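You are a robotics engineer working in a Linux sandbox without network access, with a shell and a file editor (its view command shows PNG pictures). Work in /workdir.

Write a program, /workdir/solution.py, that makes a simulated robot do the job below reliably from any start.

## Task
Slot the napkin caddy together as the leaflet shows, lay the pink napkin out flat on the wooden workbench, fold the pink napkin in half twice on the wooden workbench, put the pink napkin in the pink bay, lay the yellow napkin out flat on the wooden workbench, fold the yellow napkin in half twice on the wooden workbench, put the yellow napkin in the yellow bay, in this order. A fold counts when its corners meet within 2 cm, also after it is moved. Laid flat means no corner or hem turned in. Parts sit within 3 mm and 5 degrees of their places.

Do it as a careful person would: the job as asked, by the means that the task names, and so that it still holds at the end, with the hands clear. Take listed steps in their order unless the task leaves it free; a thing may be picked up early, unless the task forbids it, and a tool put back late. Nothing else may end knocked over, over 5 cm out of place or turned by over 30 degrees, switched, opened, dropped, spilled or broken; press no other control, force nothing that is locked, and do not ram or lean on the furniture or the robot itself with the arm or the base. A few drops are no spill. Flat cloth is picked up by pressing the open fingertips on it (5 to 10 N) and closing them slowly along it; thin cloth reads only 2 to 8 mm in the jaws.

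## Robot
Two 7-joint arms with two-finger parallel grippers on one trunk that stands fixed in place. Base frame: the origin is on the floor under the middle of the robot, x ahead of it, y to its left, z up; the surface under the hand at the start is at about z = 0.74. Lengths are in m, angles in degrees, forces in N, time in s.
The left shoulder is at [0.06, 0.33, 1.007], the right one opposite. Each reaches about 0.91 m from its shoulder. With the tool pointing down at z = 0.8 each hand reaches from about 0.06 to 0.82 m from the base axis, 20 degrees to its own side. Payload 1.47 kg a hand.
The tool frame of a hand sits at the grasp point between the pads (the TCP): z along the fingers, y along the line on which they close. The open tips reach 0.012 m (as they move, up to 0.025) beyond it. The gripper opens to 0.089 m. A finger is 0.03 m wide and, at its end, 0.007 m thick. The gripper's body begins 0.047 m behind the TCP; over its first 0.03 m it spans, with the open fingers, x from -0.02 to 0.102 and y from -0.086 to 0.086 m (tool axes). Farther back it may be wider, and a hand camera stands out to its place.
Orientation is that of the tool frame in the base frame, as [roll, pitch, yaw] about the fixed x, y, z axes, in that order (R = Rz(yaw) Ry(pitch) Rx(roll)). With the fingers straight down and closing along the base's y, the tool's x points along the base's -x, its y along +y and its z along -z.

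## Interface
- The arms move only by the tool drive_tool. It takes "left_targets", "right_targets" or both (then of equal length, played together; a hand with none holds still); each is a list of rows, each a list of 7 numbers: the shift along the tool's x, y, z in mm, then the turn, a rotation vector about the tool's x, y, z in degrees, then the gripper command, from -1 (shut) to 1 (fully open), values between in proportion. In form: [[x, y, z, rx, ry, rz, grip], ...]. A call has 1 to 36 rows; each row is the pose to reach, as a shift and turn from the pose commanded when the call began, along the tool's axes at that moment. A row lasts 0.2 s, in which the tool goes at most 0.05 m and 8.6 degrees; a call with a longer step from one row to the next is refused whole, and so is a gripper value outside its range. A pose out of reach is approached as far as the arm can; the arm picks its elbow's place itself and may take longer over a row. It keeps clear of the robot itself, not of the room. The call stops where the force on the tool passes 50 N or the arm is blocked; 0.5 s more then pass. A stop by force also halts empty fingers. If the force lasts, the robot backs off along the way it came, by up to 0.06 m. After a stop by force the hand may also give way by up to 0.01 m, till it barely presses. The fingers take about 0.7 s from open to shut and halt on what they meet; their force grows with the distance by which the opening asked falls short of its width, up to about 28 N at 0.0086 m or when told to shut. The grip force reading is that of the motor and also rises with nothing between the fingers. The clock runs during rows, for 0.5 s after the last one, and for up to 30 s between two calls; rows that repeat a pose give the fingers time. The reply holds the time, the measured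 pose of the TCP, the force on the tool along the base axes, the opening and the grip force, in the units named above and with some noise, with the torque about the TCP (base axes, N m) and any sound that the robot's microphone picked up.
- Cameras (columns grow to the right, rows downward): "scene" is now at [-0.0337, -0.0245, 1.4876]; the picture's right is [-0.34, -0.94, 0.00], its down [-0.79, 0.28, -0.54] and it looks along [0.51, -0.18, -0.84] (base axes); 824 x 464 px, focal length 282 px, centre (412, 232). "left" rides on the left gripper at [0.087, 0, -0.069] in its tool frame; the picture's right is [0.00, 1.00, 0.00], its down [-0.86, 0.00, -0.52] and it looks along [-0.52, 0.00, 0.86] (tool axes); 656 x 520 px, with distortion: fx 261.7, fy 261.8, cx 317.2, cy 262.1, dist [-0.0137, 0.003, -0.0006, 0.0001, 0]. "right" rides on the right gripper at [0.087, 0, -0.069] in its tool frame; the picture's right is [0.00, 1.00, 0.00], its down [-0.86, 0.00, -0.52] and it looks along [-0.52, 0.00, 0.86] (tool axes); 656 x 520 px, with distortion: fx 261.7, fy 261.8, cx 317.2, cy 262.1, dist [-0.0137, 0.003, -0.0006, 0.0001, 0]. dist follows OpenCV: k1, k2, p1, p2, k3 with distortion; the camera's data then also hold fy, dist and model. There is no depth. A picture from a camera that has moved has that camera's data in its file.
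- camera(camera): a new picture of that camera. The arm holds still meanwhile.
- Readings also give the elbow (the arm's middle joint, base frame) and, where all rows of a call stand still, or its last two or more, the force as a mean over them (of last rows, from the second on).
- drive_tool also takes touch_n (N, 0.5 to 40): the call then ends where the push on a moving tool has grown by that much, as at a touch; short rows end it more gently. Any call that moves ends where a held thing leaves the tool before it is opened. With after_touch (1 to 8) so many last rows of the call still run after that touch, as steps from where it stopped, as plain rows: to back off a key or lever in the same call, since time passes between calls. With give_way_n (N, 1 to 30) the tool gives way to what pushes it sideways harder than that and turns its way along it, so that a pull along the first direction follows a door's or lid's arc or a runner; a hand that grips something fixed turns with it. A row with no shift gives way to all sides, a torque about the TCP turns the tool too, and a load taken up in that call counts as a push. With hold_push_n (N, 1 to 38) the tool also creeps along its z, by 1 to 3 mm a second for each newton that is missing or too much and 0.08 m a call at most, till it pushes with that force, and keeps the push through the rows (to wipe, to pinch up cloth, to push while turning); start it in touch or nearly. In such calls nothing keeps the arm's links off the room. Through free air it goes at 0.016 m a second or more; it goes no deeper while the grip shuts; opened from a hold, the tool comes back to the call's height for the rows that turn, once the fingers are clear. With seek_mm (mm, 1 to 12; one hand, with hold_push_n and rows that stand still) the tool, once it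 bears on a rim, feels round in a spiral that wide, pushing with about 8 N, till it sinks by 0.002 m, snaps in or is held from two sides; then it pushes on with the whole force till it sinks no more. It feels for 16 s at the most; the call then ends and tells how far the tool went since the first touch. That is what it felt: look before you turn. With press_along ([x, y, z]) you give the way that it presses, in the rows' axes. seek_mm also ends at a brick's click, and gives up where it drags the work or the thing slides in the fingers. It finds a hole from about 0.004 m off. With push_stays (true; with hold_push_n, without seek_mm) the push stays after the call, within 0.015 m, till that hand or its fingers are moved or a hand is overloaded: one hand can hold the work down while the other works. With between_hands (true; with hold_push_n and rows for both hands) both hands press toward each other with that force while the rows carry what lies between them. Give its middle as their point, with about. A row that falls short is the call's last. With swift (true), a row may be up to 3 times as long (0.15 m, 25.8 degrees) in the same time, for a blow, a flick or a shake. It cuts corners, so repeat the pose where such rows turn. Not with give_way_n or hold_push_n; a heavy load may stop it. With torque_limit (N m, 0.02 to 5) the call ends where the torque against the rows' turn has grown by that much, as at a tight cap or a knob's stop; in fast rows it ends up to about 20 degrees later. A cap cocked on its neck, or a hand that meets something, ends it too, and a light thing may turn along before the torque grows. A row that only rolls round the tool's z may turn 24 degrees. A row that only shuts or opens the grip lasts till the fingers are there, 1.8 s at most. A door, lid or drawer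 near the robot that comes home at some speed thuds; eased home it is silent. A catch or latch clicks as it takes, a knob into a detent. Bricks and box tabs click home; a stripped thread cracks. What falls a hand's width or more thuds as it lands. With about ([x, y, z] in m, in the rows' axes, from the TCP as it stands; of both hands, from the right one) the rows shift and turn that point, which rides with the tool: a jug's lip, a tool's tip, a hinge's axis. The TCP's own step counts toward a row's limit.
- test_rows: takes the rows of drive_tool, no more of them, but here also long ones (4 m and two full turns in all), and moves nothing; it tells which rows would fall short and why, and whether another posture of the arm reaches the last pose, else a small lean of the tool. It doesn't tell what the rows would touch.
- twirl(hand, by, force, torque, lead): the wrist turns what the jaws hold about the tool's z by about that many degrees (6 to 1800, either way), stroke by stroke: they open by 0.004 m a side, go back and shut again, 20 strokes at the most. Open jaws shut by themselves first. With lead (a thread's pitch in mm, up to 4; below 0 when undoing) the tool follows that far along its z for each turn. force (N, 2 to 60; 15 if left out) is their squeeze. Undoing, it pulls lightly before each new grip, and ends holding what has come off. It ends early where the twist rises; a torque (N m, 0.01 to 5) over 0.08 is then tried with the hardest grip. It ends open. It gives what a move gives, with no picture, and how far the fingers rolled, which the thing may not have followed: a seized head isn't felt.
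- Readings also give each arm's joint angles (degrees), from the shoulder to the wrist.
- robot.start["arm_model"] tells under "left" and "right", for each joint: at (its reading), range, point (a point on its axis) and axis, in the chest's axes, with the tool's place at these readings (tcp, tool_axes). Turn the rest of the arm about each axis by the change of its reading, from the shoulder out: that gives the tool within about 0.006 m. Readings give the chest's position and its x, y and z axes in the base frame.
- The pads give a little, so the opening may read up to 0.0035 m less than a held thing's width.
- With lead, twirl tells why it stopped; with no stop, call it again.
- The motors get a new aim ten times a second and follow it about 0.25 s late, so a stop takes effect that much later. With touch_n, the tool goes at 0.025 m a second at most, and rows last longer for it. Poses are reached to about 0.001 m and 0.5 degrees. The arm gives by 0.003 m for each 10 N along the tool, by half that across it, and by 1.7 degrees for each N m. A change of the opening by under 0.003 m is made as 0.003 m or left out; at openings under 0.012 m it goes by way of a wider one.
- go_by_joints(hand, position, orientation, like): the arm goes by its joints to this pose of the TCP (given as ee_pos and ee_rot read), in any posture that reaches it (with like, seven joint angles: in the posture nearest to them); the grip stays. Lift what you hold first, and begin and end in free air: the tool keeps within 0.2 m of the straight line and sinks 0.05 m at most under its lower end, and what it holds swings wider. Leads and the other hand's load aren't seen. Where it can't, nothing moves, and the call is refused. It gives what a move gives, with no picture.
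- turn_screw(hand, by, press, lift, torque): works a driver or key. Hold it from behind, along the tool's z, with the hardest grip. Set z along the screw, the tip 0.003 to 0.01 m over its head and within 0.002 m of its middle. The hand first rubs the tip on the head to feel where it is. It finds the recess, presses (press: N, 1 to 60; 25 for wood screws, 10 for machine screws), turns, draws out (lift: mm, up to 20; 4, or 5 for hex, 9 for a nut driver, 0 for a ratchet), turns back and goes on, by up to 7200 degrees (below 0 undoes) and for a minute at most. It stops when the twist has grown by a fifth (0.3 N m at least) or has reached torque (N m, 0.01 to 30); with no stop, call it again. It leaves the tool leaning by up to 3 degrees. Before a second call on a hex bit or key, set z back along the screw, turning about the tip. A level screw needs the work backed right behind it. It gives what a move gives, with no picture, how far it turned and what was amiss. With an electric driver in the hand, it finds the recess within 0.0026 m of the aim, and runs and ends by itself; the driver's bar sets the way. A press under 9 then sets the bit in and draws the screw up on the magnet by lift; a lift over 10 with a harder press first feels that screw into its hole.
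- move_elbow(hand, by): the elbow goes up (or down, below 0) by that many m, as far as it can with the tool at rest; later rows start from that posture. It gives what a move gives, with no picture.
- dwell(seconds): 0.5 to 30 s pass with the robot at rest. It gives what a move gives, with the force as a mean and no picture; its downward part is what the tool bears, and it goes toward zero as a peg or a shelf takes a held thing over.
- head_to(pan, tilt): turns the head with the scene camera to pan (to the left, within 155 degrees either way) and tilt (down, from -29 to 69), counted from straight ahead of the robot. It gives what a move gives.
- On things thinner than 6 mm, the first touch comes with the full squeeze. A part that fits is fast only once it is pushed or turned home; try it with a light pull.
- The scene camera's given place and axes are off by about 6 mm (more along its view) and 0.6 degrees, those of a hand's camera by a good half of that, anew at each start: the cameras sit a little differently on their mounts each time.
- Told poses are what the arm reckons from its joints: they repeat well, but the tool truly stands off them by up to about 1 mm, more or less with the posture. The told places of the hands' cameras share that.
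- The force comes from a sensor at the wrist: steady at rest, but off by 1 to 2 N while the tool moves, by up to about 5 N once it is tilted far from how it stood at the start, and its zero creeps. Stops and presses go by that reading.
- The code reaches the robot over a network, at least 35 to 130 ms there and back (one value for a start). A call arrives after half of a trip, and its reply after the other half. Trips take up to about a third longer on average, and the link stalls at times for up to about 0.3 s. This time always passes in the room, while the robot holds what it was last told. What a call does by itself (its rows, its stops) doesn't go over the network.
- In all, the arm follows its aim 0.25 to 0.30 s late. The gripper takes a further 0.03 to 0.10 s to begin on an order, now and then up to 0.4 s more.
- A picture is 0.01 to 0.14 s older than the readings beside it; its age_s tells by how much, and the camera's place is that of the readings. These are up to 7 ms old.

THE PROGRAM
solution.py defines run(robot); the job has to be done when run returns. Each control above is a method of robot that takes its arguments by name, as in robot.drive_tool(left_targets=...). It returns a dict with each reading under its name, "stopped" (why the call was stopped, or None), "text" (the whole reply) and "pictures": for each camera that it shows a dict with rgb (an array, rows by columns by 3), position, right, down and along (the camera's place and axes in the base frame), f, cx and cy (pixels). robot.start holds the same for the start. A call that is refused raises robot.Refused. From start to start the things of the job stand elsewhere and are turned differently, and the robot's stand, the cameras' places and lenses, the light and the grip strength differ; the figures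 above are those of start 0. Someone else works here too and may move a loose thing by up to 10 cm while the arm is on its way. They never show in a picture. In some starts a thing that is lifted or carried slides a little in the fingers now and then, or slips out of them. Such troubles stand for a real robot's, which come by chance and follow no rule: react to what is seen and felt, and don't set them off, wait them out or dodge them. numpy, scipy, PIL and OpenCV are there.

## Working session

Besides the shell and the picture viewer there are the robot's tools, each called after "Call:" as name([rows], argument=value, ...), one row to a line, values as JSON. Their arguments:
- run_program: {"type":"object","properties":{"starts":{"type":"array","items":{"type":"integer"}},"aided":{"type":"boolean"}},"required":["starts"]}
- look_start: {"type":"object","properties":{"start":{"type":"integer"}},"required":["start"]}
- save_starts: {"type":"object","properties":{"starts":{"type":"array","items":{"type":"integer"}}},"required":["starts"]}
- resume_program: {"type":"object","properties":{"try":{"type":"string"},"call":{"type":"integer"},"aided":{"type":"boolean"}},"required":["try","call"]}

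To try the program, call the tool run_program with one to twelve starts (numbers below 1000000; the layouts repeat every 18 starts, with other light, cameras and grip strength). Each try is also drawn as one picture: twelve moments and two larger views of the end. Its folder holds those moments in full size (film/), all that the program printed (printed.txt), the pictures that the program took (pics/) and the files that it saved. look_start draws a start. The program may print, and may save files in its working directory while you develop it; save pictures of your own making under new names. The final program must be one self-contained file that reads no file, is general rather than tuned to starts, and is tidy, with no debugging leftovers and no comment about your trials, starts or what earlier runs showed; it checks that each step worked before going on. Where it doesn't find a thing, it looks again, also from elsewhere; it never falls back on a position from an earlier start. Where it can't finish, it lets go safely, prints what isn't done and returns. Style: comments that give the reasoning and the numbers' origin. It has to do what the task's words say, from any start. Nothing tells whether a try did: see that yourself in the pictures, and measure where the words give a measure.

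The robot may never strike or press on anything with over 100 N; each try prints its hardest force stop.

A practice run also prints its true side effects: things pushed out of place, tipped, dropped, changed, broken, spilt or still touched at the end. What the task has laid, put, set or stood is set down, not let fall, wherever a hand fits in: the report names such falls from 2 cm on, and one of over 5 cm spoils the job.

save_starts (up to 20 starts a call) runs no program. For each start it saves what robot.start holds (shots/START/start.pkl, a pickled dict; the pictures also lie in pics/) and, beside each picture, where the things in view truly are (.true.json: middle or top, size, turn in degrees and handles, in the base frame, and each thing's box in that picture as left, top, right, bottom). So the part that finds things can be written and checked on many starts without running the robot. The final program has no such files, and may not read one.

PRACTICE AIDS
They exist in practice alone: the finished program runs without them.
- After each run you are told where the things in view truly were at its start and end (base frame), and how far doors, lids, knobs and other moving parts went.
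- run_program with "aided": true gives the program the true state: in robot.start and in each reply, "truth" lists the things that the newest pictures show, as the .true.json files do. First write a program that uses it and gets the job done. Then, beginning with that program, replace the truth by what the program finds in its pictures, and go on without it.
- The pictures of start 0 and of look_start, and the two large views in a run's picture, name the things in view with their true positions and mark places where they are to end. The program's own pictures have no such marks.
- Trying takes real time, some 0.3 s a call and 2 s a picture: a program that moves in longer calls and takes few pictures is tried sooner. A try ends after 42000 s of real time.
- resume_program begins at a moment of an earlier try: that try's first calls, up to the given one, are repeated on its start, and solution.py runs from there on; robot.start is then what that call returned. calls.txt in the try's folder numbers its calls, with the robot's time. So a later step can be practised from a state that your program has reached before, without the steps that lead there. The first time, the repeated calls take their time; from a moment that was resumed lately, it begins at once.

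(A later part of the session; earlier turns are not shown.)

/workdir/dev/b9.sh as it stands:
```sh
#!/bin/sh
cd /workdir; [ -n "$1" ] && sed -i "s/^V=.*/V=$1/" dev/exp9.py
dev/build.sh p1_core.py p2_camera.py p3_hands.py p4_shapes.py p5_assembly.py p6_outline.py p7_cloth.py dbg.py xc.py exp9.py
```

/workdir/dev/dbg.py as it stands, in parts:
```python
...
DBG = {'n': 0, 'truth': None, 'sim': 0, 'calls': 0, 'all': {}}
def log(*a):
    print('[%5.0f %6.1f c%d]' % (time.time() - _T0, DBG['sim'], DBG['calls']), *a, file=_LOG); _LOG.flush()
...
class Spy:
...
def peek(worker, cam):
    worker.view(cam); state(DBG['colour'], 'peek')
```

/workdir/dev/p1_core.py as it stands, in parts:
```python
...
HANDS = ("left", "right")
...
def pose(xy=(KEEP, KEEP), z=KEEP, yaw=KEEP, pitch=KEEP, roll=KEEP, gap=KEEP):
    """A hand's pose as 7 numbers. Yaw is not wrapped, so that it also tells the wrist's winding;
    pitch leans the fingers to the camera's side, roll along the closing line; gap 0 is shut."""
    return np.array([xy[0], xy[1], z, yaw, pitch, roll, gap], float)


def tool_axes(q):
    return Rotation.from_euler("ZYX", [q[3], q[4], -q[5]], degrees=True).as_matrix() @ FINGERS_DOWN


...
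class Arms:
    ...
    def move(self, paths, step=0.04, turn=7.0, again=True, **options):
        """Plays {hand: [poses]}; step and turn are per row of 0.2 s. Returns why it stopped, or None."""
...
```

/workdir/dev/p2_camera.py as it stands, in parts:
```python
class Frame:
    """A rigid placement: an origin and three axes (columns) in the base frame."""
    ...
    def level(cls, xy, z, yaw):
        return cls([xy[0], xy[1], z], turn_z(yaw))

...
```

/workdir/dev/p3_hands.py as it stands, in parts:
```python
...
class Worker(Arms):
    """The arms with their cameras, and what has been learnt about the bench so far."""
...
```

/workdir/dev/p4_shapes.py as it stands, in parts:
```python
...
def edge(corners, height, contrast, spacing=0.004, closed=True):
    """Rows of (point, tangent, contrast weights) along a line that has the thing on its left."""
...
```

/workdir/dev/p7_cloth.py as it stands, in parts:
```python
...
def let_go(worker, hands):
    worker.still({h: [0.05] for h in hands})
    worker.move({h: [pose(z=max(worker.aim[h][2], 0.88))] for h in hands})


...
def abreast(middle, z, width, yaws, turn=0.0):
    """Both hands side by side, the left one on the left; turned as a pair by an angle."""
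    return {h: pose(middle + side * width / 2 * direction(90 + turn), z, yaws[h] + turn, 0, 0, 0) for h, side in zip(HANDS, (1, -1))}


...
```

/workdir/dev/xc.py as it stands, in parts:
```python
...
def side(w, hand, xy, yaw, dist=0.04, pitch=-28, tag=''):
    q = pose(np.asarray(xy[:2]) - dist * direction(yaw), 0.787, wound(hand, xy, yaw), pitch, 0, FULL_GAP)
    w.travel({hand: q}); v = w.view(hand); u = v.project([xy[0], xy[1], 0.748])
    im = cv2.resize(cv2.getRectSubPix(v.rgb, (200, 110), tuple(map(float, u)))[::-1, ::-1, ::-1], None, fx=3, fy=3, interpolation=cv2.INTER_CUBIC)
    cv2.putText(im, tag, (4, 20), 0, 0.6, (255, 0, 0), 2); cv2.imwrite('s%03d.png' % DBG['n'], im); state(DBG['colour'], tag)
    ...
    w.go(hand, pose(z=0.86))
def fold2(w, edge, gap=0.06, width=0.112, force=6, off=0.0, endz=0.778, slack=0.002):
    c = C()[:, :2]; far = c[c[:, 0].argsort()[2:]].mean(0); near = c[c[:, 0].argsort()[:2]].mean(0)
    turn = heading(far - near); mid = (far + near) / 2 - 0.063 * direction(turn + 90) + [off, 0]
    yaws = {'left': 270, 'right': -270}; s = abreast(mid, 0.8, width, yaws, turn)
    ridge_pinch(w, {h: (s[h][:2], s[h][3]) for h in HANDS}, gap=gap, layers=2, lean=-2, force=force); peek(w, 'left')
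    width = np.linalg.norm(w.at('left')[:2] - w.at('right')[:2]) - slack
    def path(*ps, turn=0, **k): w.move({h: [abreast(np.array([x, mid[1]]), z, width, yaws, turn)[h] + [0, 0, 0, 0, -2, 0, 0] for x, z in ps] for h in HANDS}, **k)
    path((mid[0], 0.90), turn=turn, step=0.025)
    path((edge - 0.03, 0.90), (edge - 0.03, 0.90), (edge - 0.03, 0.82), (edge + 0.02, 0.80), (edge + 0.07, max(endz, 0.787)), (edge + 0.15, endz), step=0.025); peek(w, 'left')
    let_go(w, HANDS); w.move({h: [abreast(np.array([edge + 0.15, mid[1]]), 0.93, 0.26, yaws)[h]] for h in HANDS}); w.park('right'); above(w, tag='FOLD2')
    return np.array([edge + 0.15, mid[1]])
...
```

View /workdir/dev/v.png

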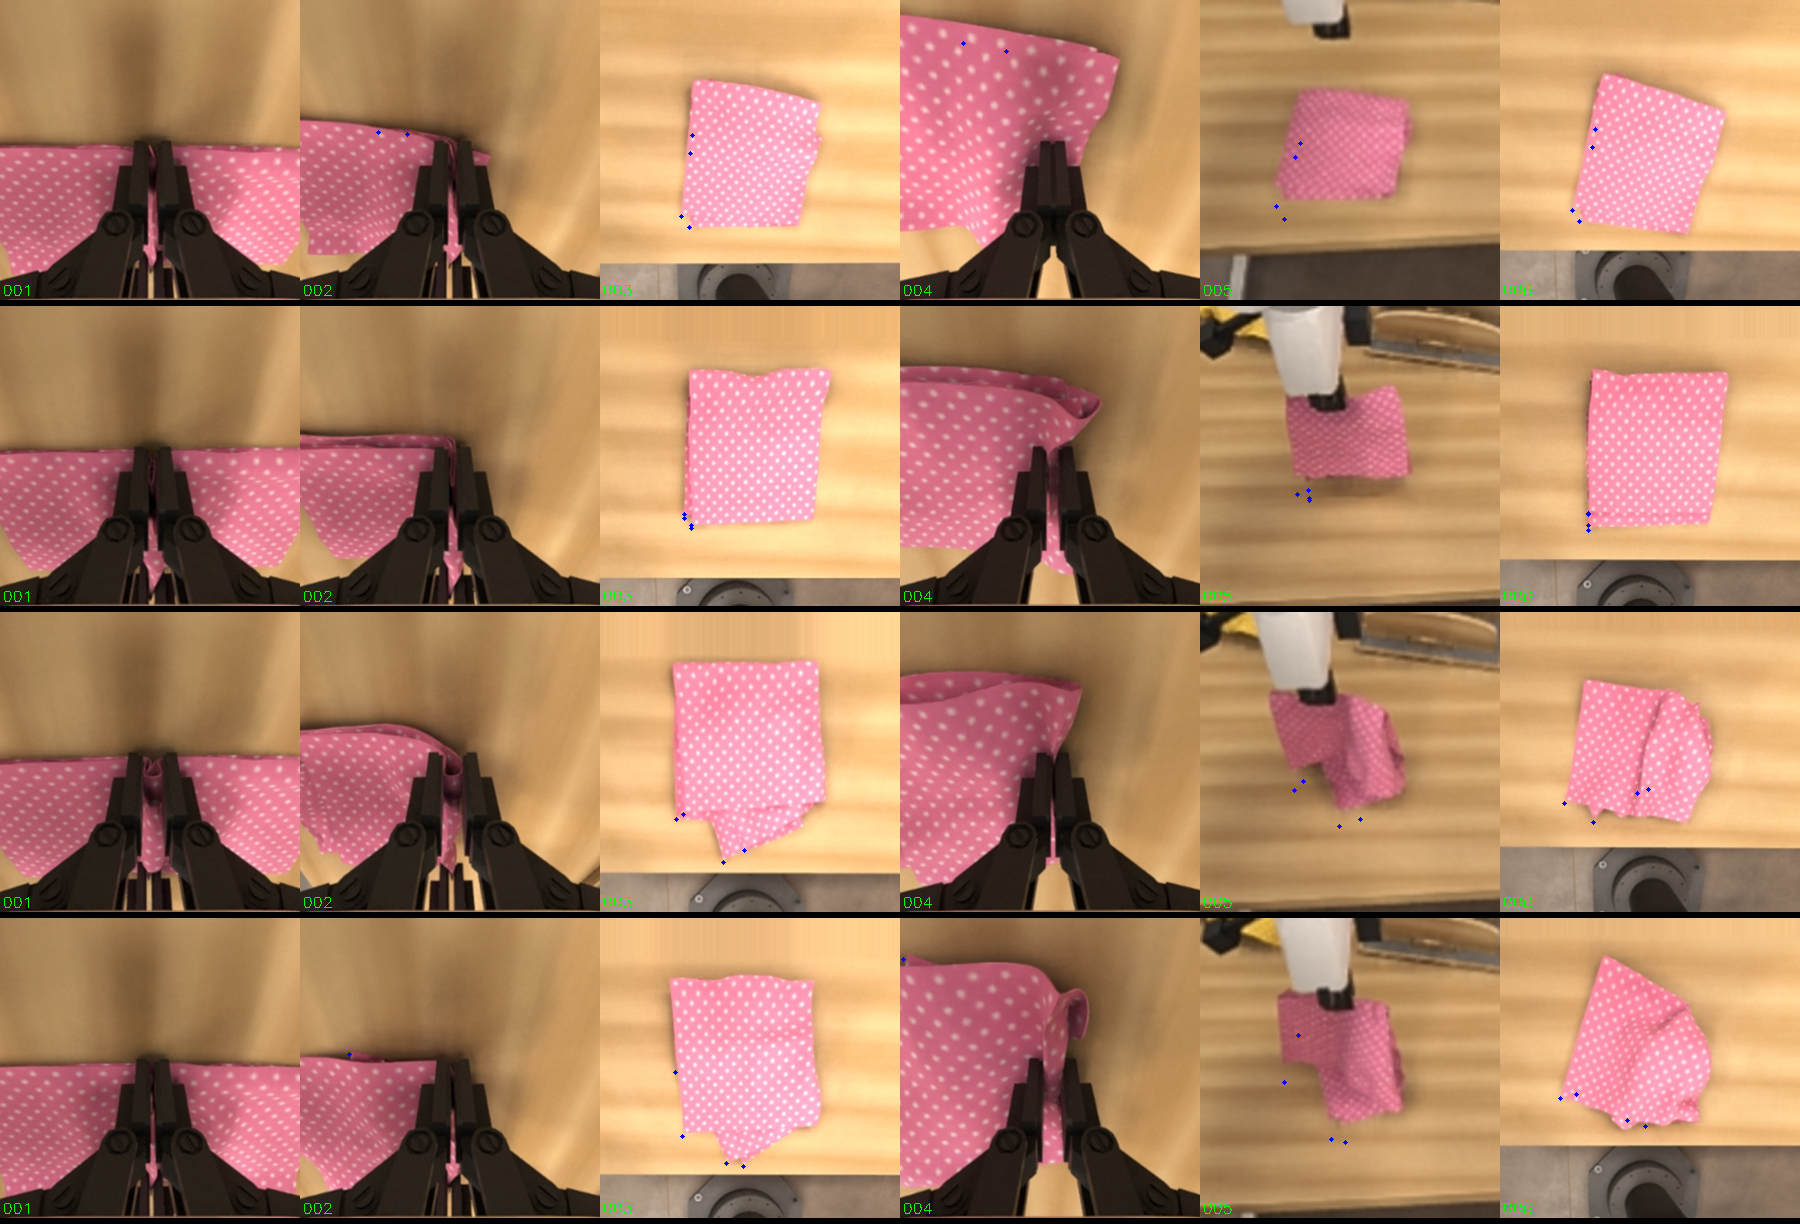

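```bash
cd /workdir
python3 - <<'E'
s=open('dev/xc.py').read()
s=s.replace("endz=0.778, slack=0.002):","endz=0.778, slack=0.002, roll=0):")
s=s.replace("path((edge - 0.03, 0.90), (edge - 0.03, 0.90), (edge - 0.03, 0.82),","path(*[(edge - 0.035, 0.90)] * 5, (edge - 0.035, 0.82), (edge - 0.035, 0.82),")
s=s.replace("""    let_go(w, HANDS); w.move({h: [abreast(np.array([edge + 0.15""","""    if roll:
        w.move({h: [pose(w.aim[h][:2] + [0.025 * np.sin(np.radians(roll)), 0], endz - 0.025 * (1 - np.cos(np.radians(roll))), roll=roll * sg)] for h, sg in zip(HANDS, (1, -1))}, turn=4); log('PINCH axes', tool_axes(w.aim['left'])[:, 2], tool_axes(w.aim['right'])[:, 2]); peek(w, 'left')
    let_go(w, HANDS); w.move({h: [abreast(np.array([edge + 0.15""")
open('dev/xc.py','w').write(s)
E
python3 - <<'E'
exec(open('/workdir/dev/p1_core.py').read())
print(tool_axes(pose((0,0),0,270,0,20,0))[:,2], tool_axes(pose((0,0),0,-270,0,20,0))[:,2])
E
cat > dev/exp9.py <<'E'
V=1
def run(robot):
    robot=Spy(robot); w=Worker(robot); DBG['colour']='pink'; w.parked={'right'}; w.caddy=Frame.level((0.523,-0.24),0.748,0); edge=0.308
    k={1:dict(gap=0.083,force=8),2:dict(gap=0.06,force=8,endz=0.773),3:dict(gap=0.06,force=8,endz=0.775,roll=-25)}[V]
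    base=fold2(w,edge,**k)
    side(w,'left',base+[0,0.065],270,tag='rim hem side'); side(w,'left',base+[0.01,0],205,tag='rim front',dist=0.07)
E
dev/b9.sh 1
```

```text
[-3.42020143e-01  8.32667268e-17 -9.39692621e-01] [ 3.42020143e-01  8.32667268e-17 -9.39692621e-01]
```

```bash
cd /workdir; ls; ls dev; wc -l dev/p*.py dev/xc.py dev/exp9.py dev/dbg.py
```

```text
dev
pics
runs
shots
solution.py
start0
all0.png
all1.png
b9.sh
base0.py
build.sh
dbg.py
evalc.py
exp1.py
exp2.py
exp3.py
exp4.py
exp5.py
exp6.py
exp7.py
exp8.py
exp9.py
lib.py
m1.py
m2.py
m3.py
m4.py
mont.py
multi.sh
p1_core.py
p2_camera.py
p3_hands.py
p4_shapes.py
p5_assembly.py
p6_outline.py
p7_cloth.py
sheet.py
show.py
t1.py
t2.py
t3.py
t4.py
t5.py
tools.py
v.png
v2.png
xc.py
xlib.py
  172 dev/p1_core.py
  128 dev/p2_camera.py
   84 dev/p3_hands.py
  170 dev/p4_shapes.py
  345 dev/p5_assembly.py
  117 dev/p6_outline.py
  286 dev/p7_cloth.py
   68 dev/xc.py
    6 dev/exp9.py
   44 dev/dbg.py
 1420 total
```

```bash
cd /workdir; cat dev/xc.py dev/exp9.py dev/dbg.py; cat dev/b9.sh dev/build.sh dev/multi.sh
```

```text
def C(colour='pink'):
    return np.array(TR(colour + ' napkin')['own_corners'])
def side(w, hand, xy, yaw, dist=0.04, pitch=-28, tag=''):
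    q = pose(np.asarray(xy[:2]) - dist * direction(yaw), 0.787, wound(hand, xy, yaw), pitch, 0, FULL_GAP)
    w.travel({hand: q}); v = w.view(hand); u = v.project([xy[0], xy[1], 0.748])
    im = cv2.resize(cv2.getRectSubPix(v.rgb, (200, 110), tuple(map(float, u)))[::-1, ::-1, ::-1], None, fx=3, fy=3, interpolation=cv2.INTER_CUBIC)
    cv2.putText(im, tag, (4, 20), 0, 0.6, (255, 0, 0), 2); cv2.imwrite('s%03d.png' % DBG['n'], im); state(DBG['colour'], tag)
def grab(w, hand, place, out, gap=0.03, inside=None, shut=0.0, force=6):
    inside = gap - 0.002 if inside is None else inside
    place = np.asarray(place[:2]); out = np.asarray(out, float); start = place - (inside - gap / 2) * out
    w.travel({hand: pose(start, 0.80, wound(hand, place, heading(out) + 90, 180), 0, 0, gap)})
    w.go(hand, pose(z=PRESSED_Z + 0.002), step=0.02)
    gaps = [gap, gap, *np.linspace(gap, 0.013, 3)[1:], shut, shut]
    w.move({hand: [pose(start - (gap - g) / 2 * out, gap=g) for g in gaps]}, hold_push_n=force)
    log('PINCH', w.opening(hand), w.reading[hand + '_grasp_force'])
def above(w, hand='left', xy=None, h=0.3, tag=''):
    xy = C(DBG['colour'])[:, :2].mean(0) if xy is None else xy
    w.travel({hand: look_pose(hand, xy, h, wound(hand, xy, 180))}); w.view(hand); state(DBG['colour'], tag)
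def iron(w, hand, place, out, inside=0.04, gap=0.07, force=3):
    yaw = wound(hand, place, heading(out) + 90, 180); start = np.asarray(place[:2]) - inside * out
    w.travel({hand: pose(start, 0.80, yaw, 0, 0, 0.013)})
    w.go(hand, pose(z=PRESSED_Z + 0.002), step=0.02)
    gaps = [0.013, 0.013, *np.linspace(0.013, gap, 7)[1:]]
    w.move({hand: [pose(start + (g - 0.013) / 2 * out, gap=g) for g in gaps]}, hold_push_n=force)
    w.go(hand, pose(z=0.86))
def tips(g): return np.interp(g,(0,0.02,0.04,0.06,0.089),(0.0247,0.0257,0.0242,0.0214,0.0122))
def ridge_pinch(w, spots, gap=0.03, force=6, layers=1, lean=0):
    w.park(*(h for h in HANDS if h not in spots))
    if len(spots) == 2:
        m = np.mean([p for p, y in spots.values()], 0)
        w.travel({h: pose(m + 0.13 * unit(p - m), 0.85, y, lean, 0, gap) for h, (p, y) in spots.items()})
    w.travel({h: pose(p, 0.80, y, lean, 0, gap) for h, (p, y) in spots.items()})
    z = PRESSED_Z + 0.002 * layers - 0.025
    w.move({h: [pose(z=z + tips(gap))] for h in spots}, step=0.02)
    gaps = [gap, gap, *np.linspace(gap, 0.013, int(gap / 0.01 + 0.5))[1:], 0, 0]
    w.move({h: [pose(z=z + tips(max(g, 0.02) if g < gap else g), gap=g) for g in gaps] for h in spots}, **({'hold_push_n': force} if force else {}))
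    log('PINCH', [w.opening(h) for h in spots])

def twist(w, hand, at, yaw, by, to, force=4):
    w.park(other(hand)); w.travel({hand: pose(at, 0.80, yaw, 0, 0, FULL_GAP)})
    w.go(hand, pose(z=BENCH + 0.004 + tips(FULL_GAP) + 0.001), step=0.02)
    w.go(hand, pose(), pose(), pose(), pose(to, yaw=yaw + by), hold_push_n=force, turn=6)
    w.go(hand, pose(z=0.86))
def fold2(w, edge, gap=0.06, width=0.112, force=6, off=0.0, endz=0.778, slack=0.002, roll=0):
    c = C()[:, :2]; far = c[c[:, 0].argsort()[2:]].mean(0); near = c[c[:, 0].argsort()[:2]].mean(0)
    turn = heading(far - near); mid = (far + near) / 2 - 0.063 * direction(turn + 90) + [off, 0]
    yaws = {'left': 270, 'right': -270}; s = abreast(mid, 0.8, width, yaws, turn)
    ridge_pinch(w, {h: (s[h][:2], s[h][3]) for h in HANDS}, gap=gap, layers=2, lean=-2, force=force); peek(w, 'left')
    width = np.linalg.norm(w.at('left')[:2] - w.at('right')[:2]) - slack
    def path(*ps, turn=0, **k): w.move({h: [abreast(np.array([x, mid[1]]), z, width, yaws, turn)[h] + [0, 0, 0, 0, -2, 0, 0] for x, z in ps] for h in HANDS}, **k)
    path((mid[0], 0.90), turn=turn, step=0.025)
    path(*[(edge - 0.035, 0.90)] * 5, (edge - 0.035, 0.82), (edge - 0.035, 0.82), (edge + 0.02, 0.80), (edge + 0.07, max(endz, 0.787)), (edge + 0.15, endz), step=0.025); peek(w, 'left')
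    if roll:
        w.move({h: [pose(w.aim[h][:2] + [0.025 * np.sin(np.radians(roll)), 0], endz - 0.025 * (1 - np.cos(np.radians(roll))), roll=roll * sg)] for h, sg in zip(HANDS, (1, -1))}, turn=4); log('PINCH axes', tool_axes(w.aim['left'])[:, 2], tool_axes(w.aim['right'])[:, 2]); peek(w, 'left')
    let_go(w, HANDS); w.move({h: [abreast(np.array([edge + 0.15, mid[1]]), 0.93, 0.26, yaws)[h]] for h in HANDS}); w.park('right'); above(w, tag='FOLD2')
    return np.array([edge + 0.15, mid[1]])
def relay(w, edge, base, dy=0.0, gap=0.045, back=0.004):
    # base: where the jaws were at release
    inner = base - [back, -dy]
    w.travel({'left': pose(inner + [gap / 2, 0], 0.80, 270, 0, 0, gap)})
    z = BENCH + 0.006
    w.go('left', pose(z=z + tips(gap) + 0.002), step=0.02)
    gaps = [gap, gap, *np.linspace(gap, 0.013, 4)[1:], 0, 0]
    w.move({'left': [pose(inner + [g / 2, 0], gap=g) for g in gaps]}, hold_push_n=5); log('PINCH', w.opening('left')); peek(w, 'left')
    w.go('left', pose(z=0.90), step=0.025); peek(w, 'scene')
    w.go('left', *[pose((x, inner[1]), z) for x, z in ((edge - 0.03, 0.9), (edge - 0.03, 0.83), (edge + 0.02, 0.80), (edge + 0.07, 0.787), (edge + 0.14, 0.778))], step=0.025)
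    let_go(w, ['left']); above(w, tag='MOVED')
V=1
def run(robot):
    robot=Spy(robot); w=Worker(robot); DBG['colour']='pink'; w.parked={'right'}; w.caddy=Frame.level((0.523,-0.24),0.748,0); edge=0.308
    k={1:dict(gap=0.083,force=8),2:dict(gap=0.06,force=8,endz=0.773),3:dict(gap=0.06,force=8,endz=0.775,roll=-25)}[V]
    base=fold2(w,edge,**k)
    side(w,'left',base+[0,0.065],270,tag='rim hem side'); side(w,'left',base+[0.01,0],205,tag='rim front',dist=0.07)

# ---- development only ----
import pickle, time, json
np.set_printoptions(precision=4, suppress=True, linewidth=200)
_LOG = open('log.txt', 'a')
_T0 = time.time()
DBG = {'n': 0, 'truth': None, 'sim': 0, 'calls': 0, 'all': {}}
def log(*a):
    print('[%5.0f %6.1f c%d]' % (time.time() - _T0, DBG['sim'], DBG['calls']), *a, file=_LOG); _LOG.flush()
def TR(name):
    return (TRS(name) or [None])[0]
def TRS(name):
    return DBG['all'].get(name, [])
def _note(tr):
    DBG['truth'] = tr
    for n in {t['name'] for t in tr or []}: DBG['all'][n] = [t for t in tr if t['name'] == n]
class Spy:
    def __init__(s, r):
        s._r = r; s.start = r.start; s.Refused = r.Refused; _note(r.start.get('truth')); s.last = r.start
    def __getattr__(s, name):
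        f = getattr(s._r, name)
        def g(**kw):
            out = f(**kw); DBG['calls'] += 1
            if 'truth' in out: _note(out['truth'])
            if 'time_s' in out: DBG['sim'] = out['time_s']; s.last = out
            if name == 'camera':
                DBG['n'] += 1
                p = dict(out['pictures'][kw['camera']]); rgb = p.pop('rgb')
                nm = 'v%03d' % DBG['n']
                cv2.imwrite(nm + '.png', rgb[:, :, ::-1])
                pickle.dump({'cam': p, 'name': kw['camera'], 'truth': out.get('truth'), 'state': {k: v for k, v in s.last.items() if k not in ('pictures', 'truth', 'text')}}, open(nm + '.pkl', 'wb'))
                log('   pic', nm, kw['camera'])
            elif name in ('drive_tool', 'go_by_joints'):
                hs = [h for h in HANDS if h + '_targets' in kw or kw.get('hand') == h]
                log('  ', {k: v for k, v in kw.items() if 'targets' not in k} or '', *['%s%s%s F%s o%.4f j7=%.0f' % (h[0], out[h + '_ee_pos'], out[h + '_ee_rot'], out.get(h + '_mean force', out[h + '_contact_force']), out[h + '_opening'], out[h + '_joint angles'][6]) for h in hs], out['stopped'] or '', *[l for l in out['text'].split('\n') if ':' not in l or 'sound' in l or 'short' in l])
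            return out
        return g
def state(colour, tag=''):
    T = TR(colour + ' napkin'); fresh = any(t['name'] == colour + ' napkin' for t in DBG['truth'] or [])
    if T:
        c = np.array(T['own_corners']); d = [int(1000 * np.linalg.norm(c[i] - c[j])) for i, j in ((0, 1), (1, 2), (2, 3), (3, 0), (0, 2), (1, 3))]
        log('STATE', tag, 'open', T['lies_open'], 'top', T['top_z'], 'd', d, c.tolist(), '' if fresh else 'STALE')
def peek(worker, cam):
    worker.view(cam); state(DBG['colour'], 'peek')
#!/bin/sh
cd /workdir; [ -n "$1" ] && sed -i "s/^V=.*/V=$1/" dev/exp9.py
dev/build.sh p1_core.py p2_camera.py p3_hands.py p4_shapes.py p5_assembly.py p6_outline.py p7_cloth.py dbg.py xc.py exp9.py
#!/bin/sh
# build.sh files... : concatenates dev parts into solution.py
cd /workdir/dev && cat "$@" > ../solution.py && python3 -m py_compile ../solution.py && rm -rf ../__pycache__
#!/bin/bash
# multi.sh px runs... : show.py for several runs, stacked
cd /workdir; px=$1; shift; i=0
for R in "$@"; do echo "== $R"; grep -E 'STATE|PINCH' $R/log.txt | cut -c1-200 | sed -e 's/^\[[^]]*\] //' -e 's/STATE //' -e 's/0\.\([0-9]\)/.\1/g'; python3 dev/show.py $R $px; cp dev/v.png /tmp/m$i.png; i=$((i+1)); done
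python3 - $i <<'P'
import sys,cv2,numpy as np
I=[cv2.imread('/tmp/m%d.png'%k) for k in range(int(sys.argv[1]))]; w=max(i.shape[1] for i in I)
cv2.imwrite('/workdir/dev/v.png',np.vstack([cv2.copyMakeBorder(i,0,4,0,w-i.shape[1],0) for i in I]))
P
```

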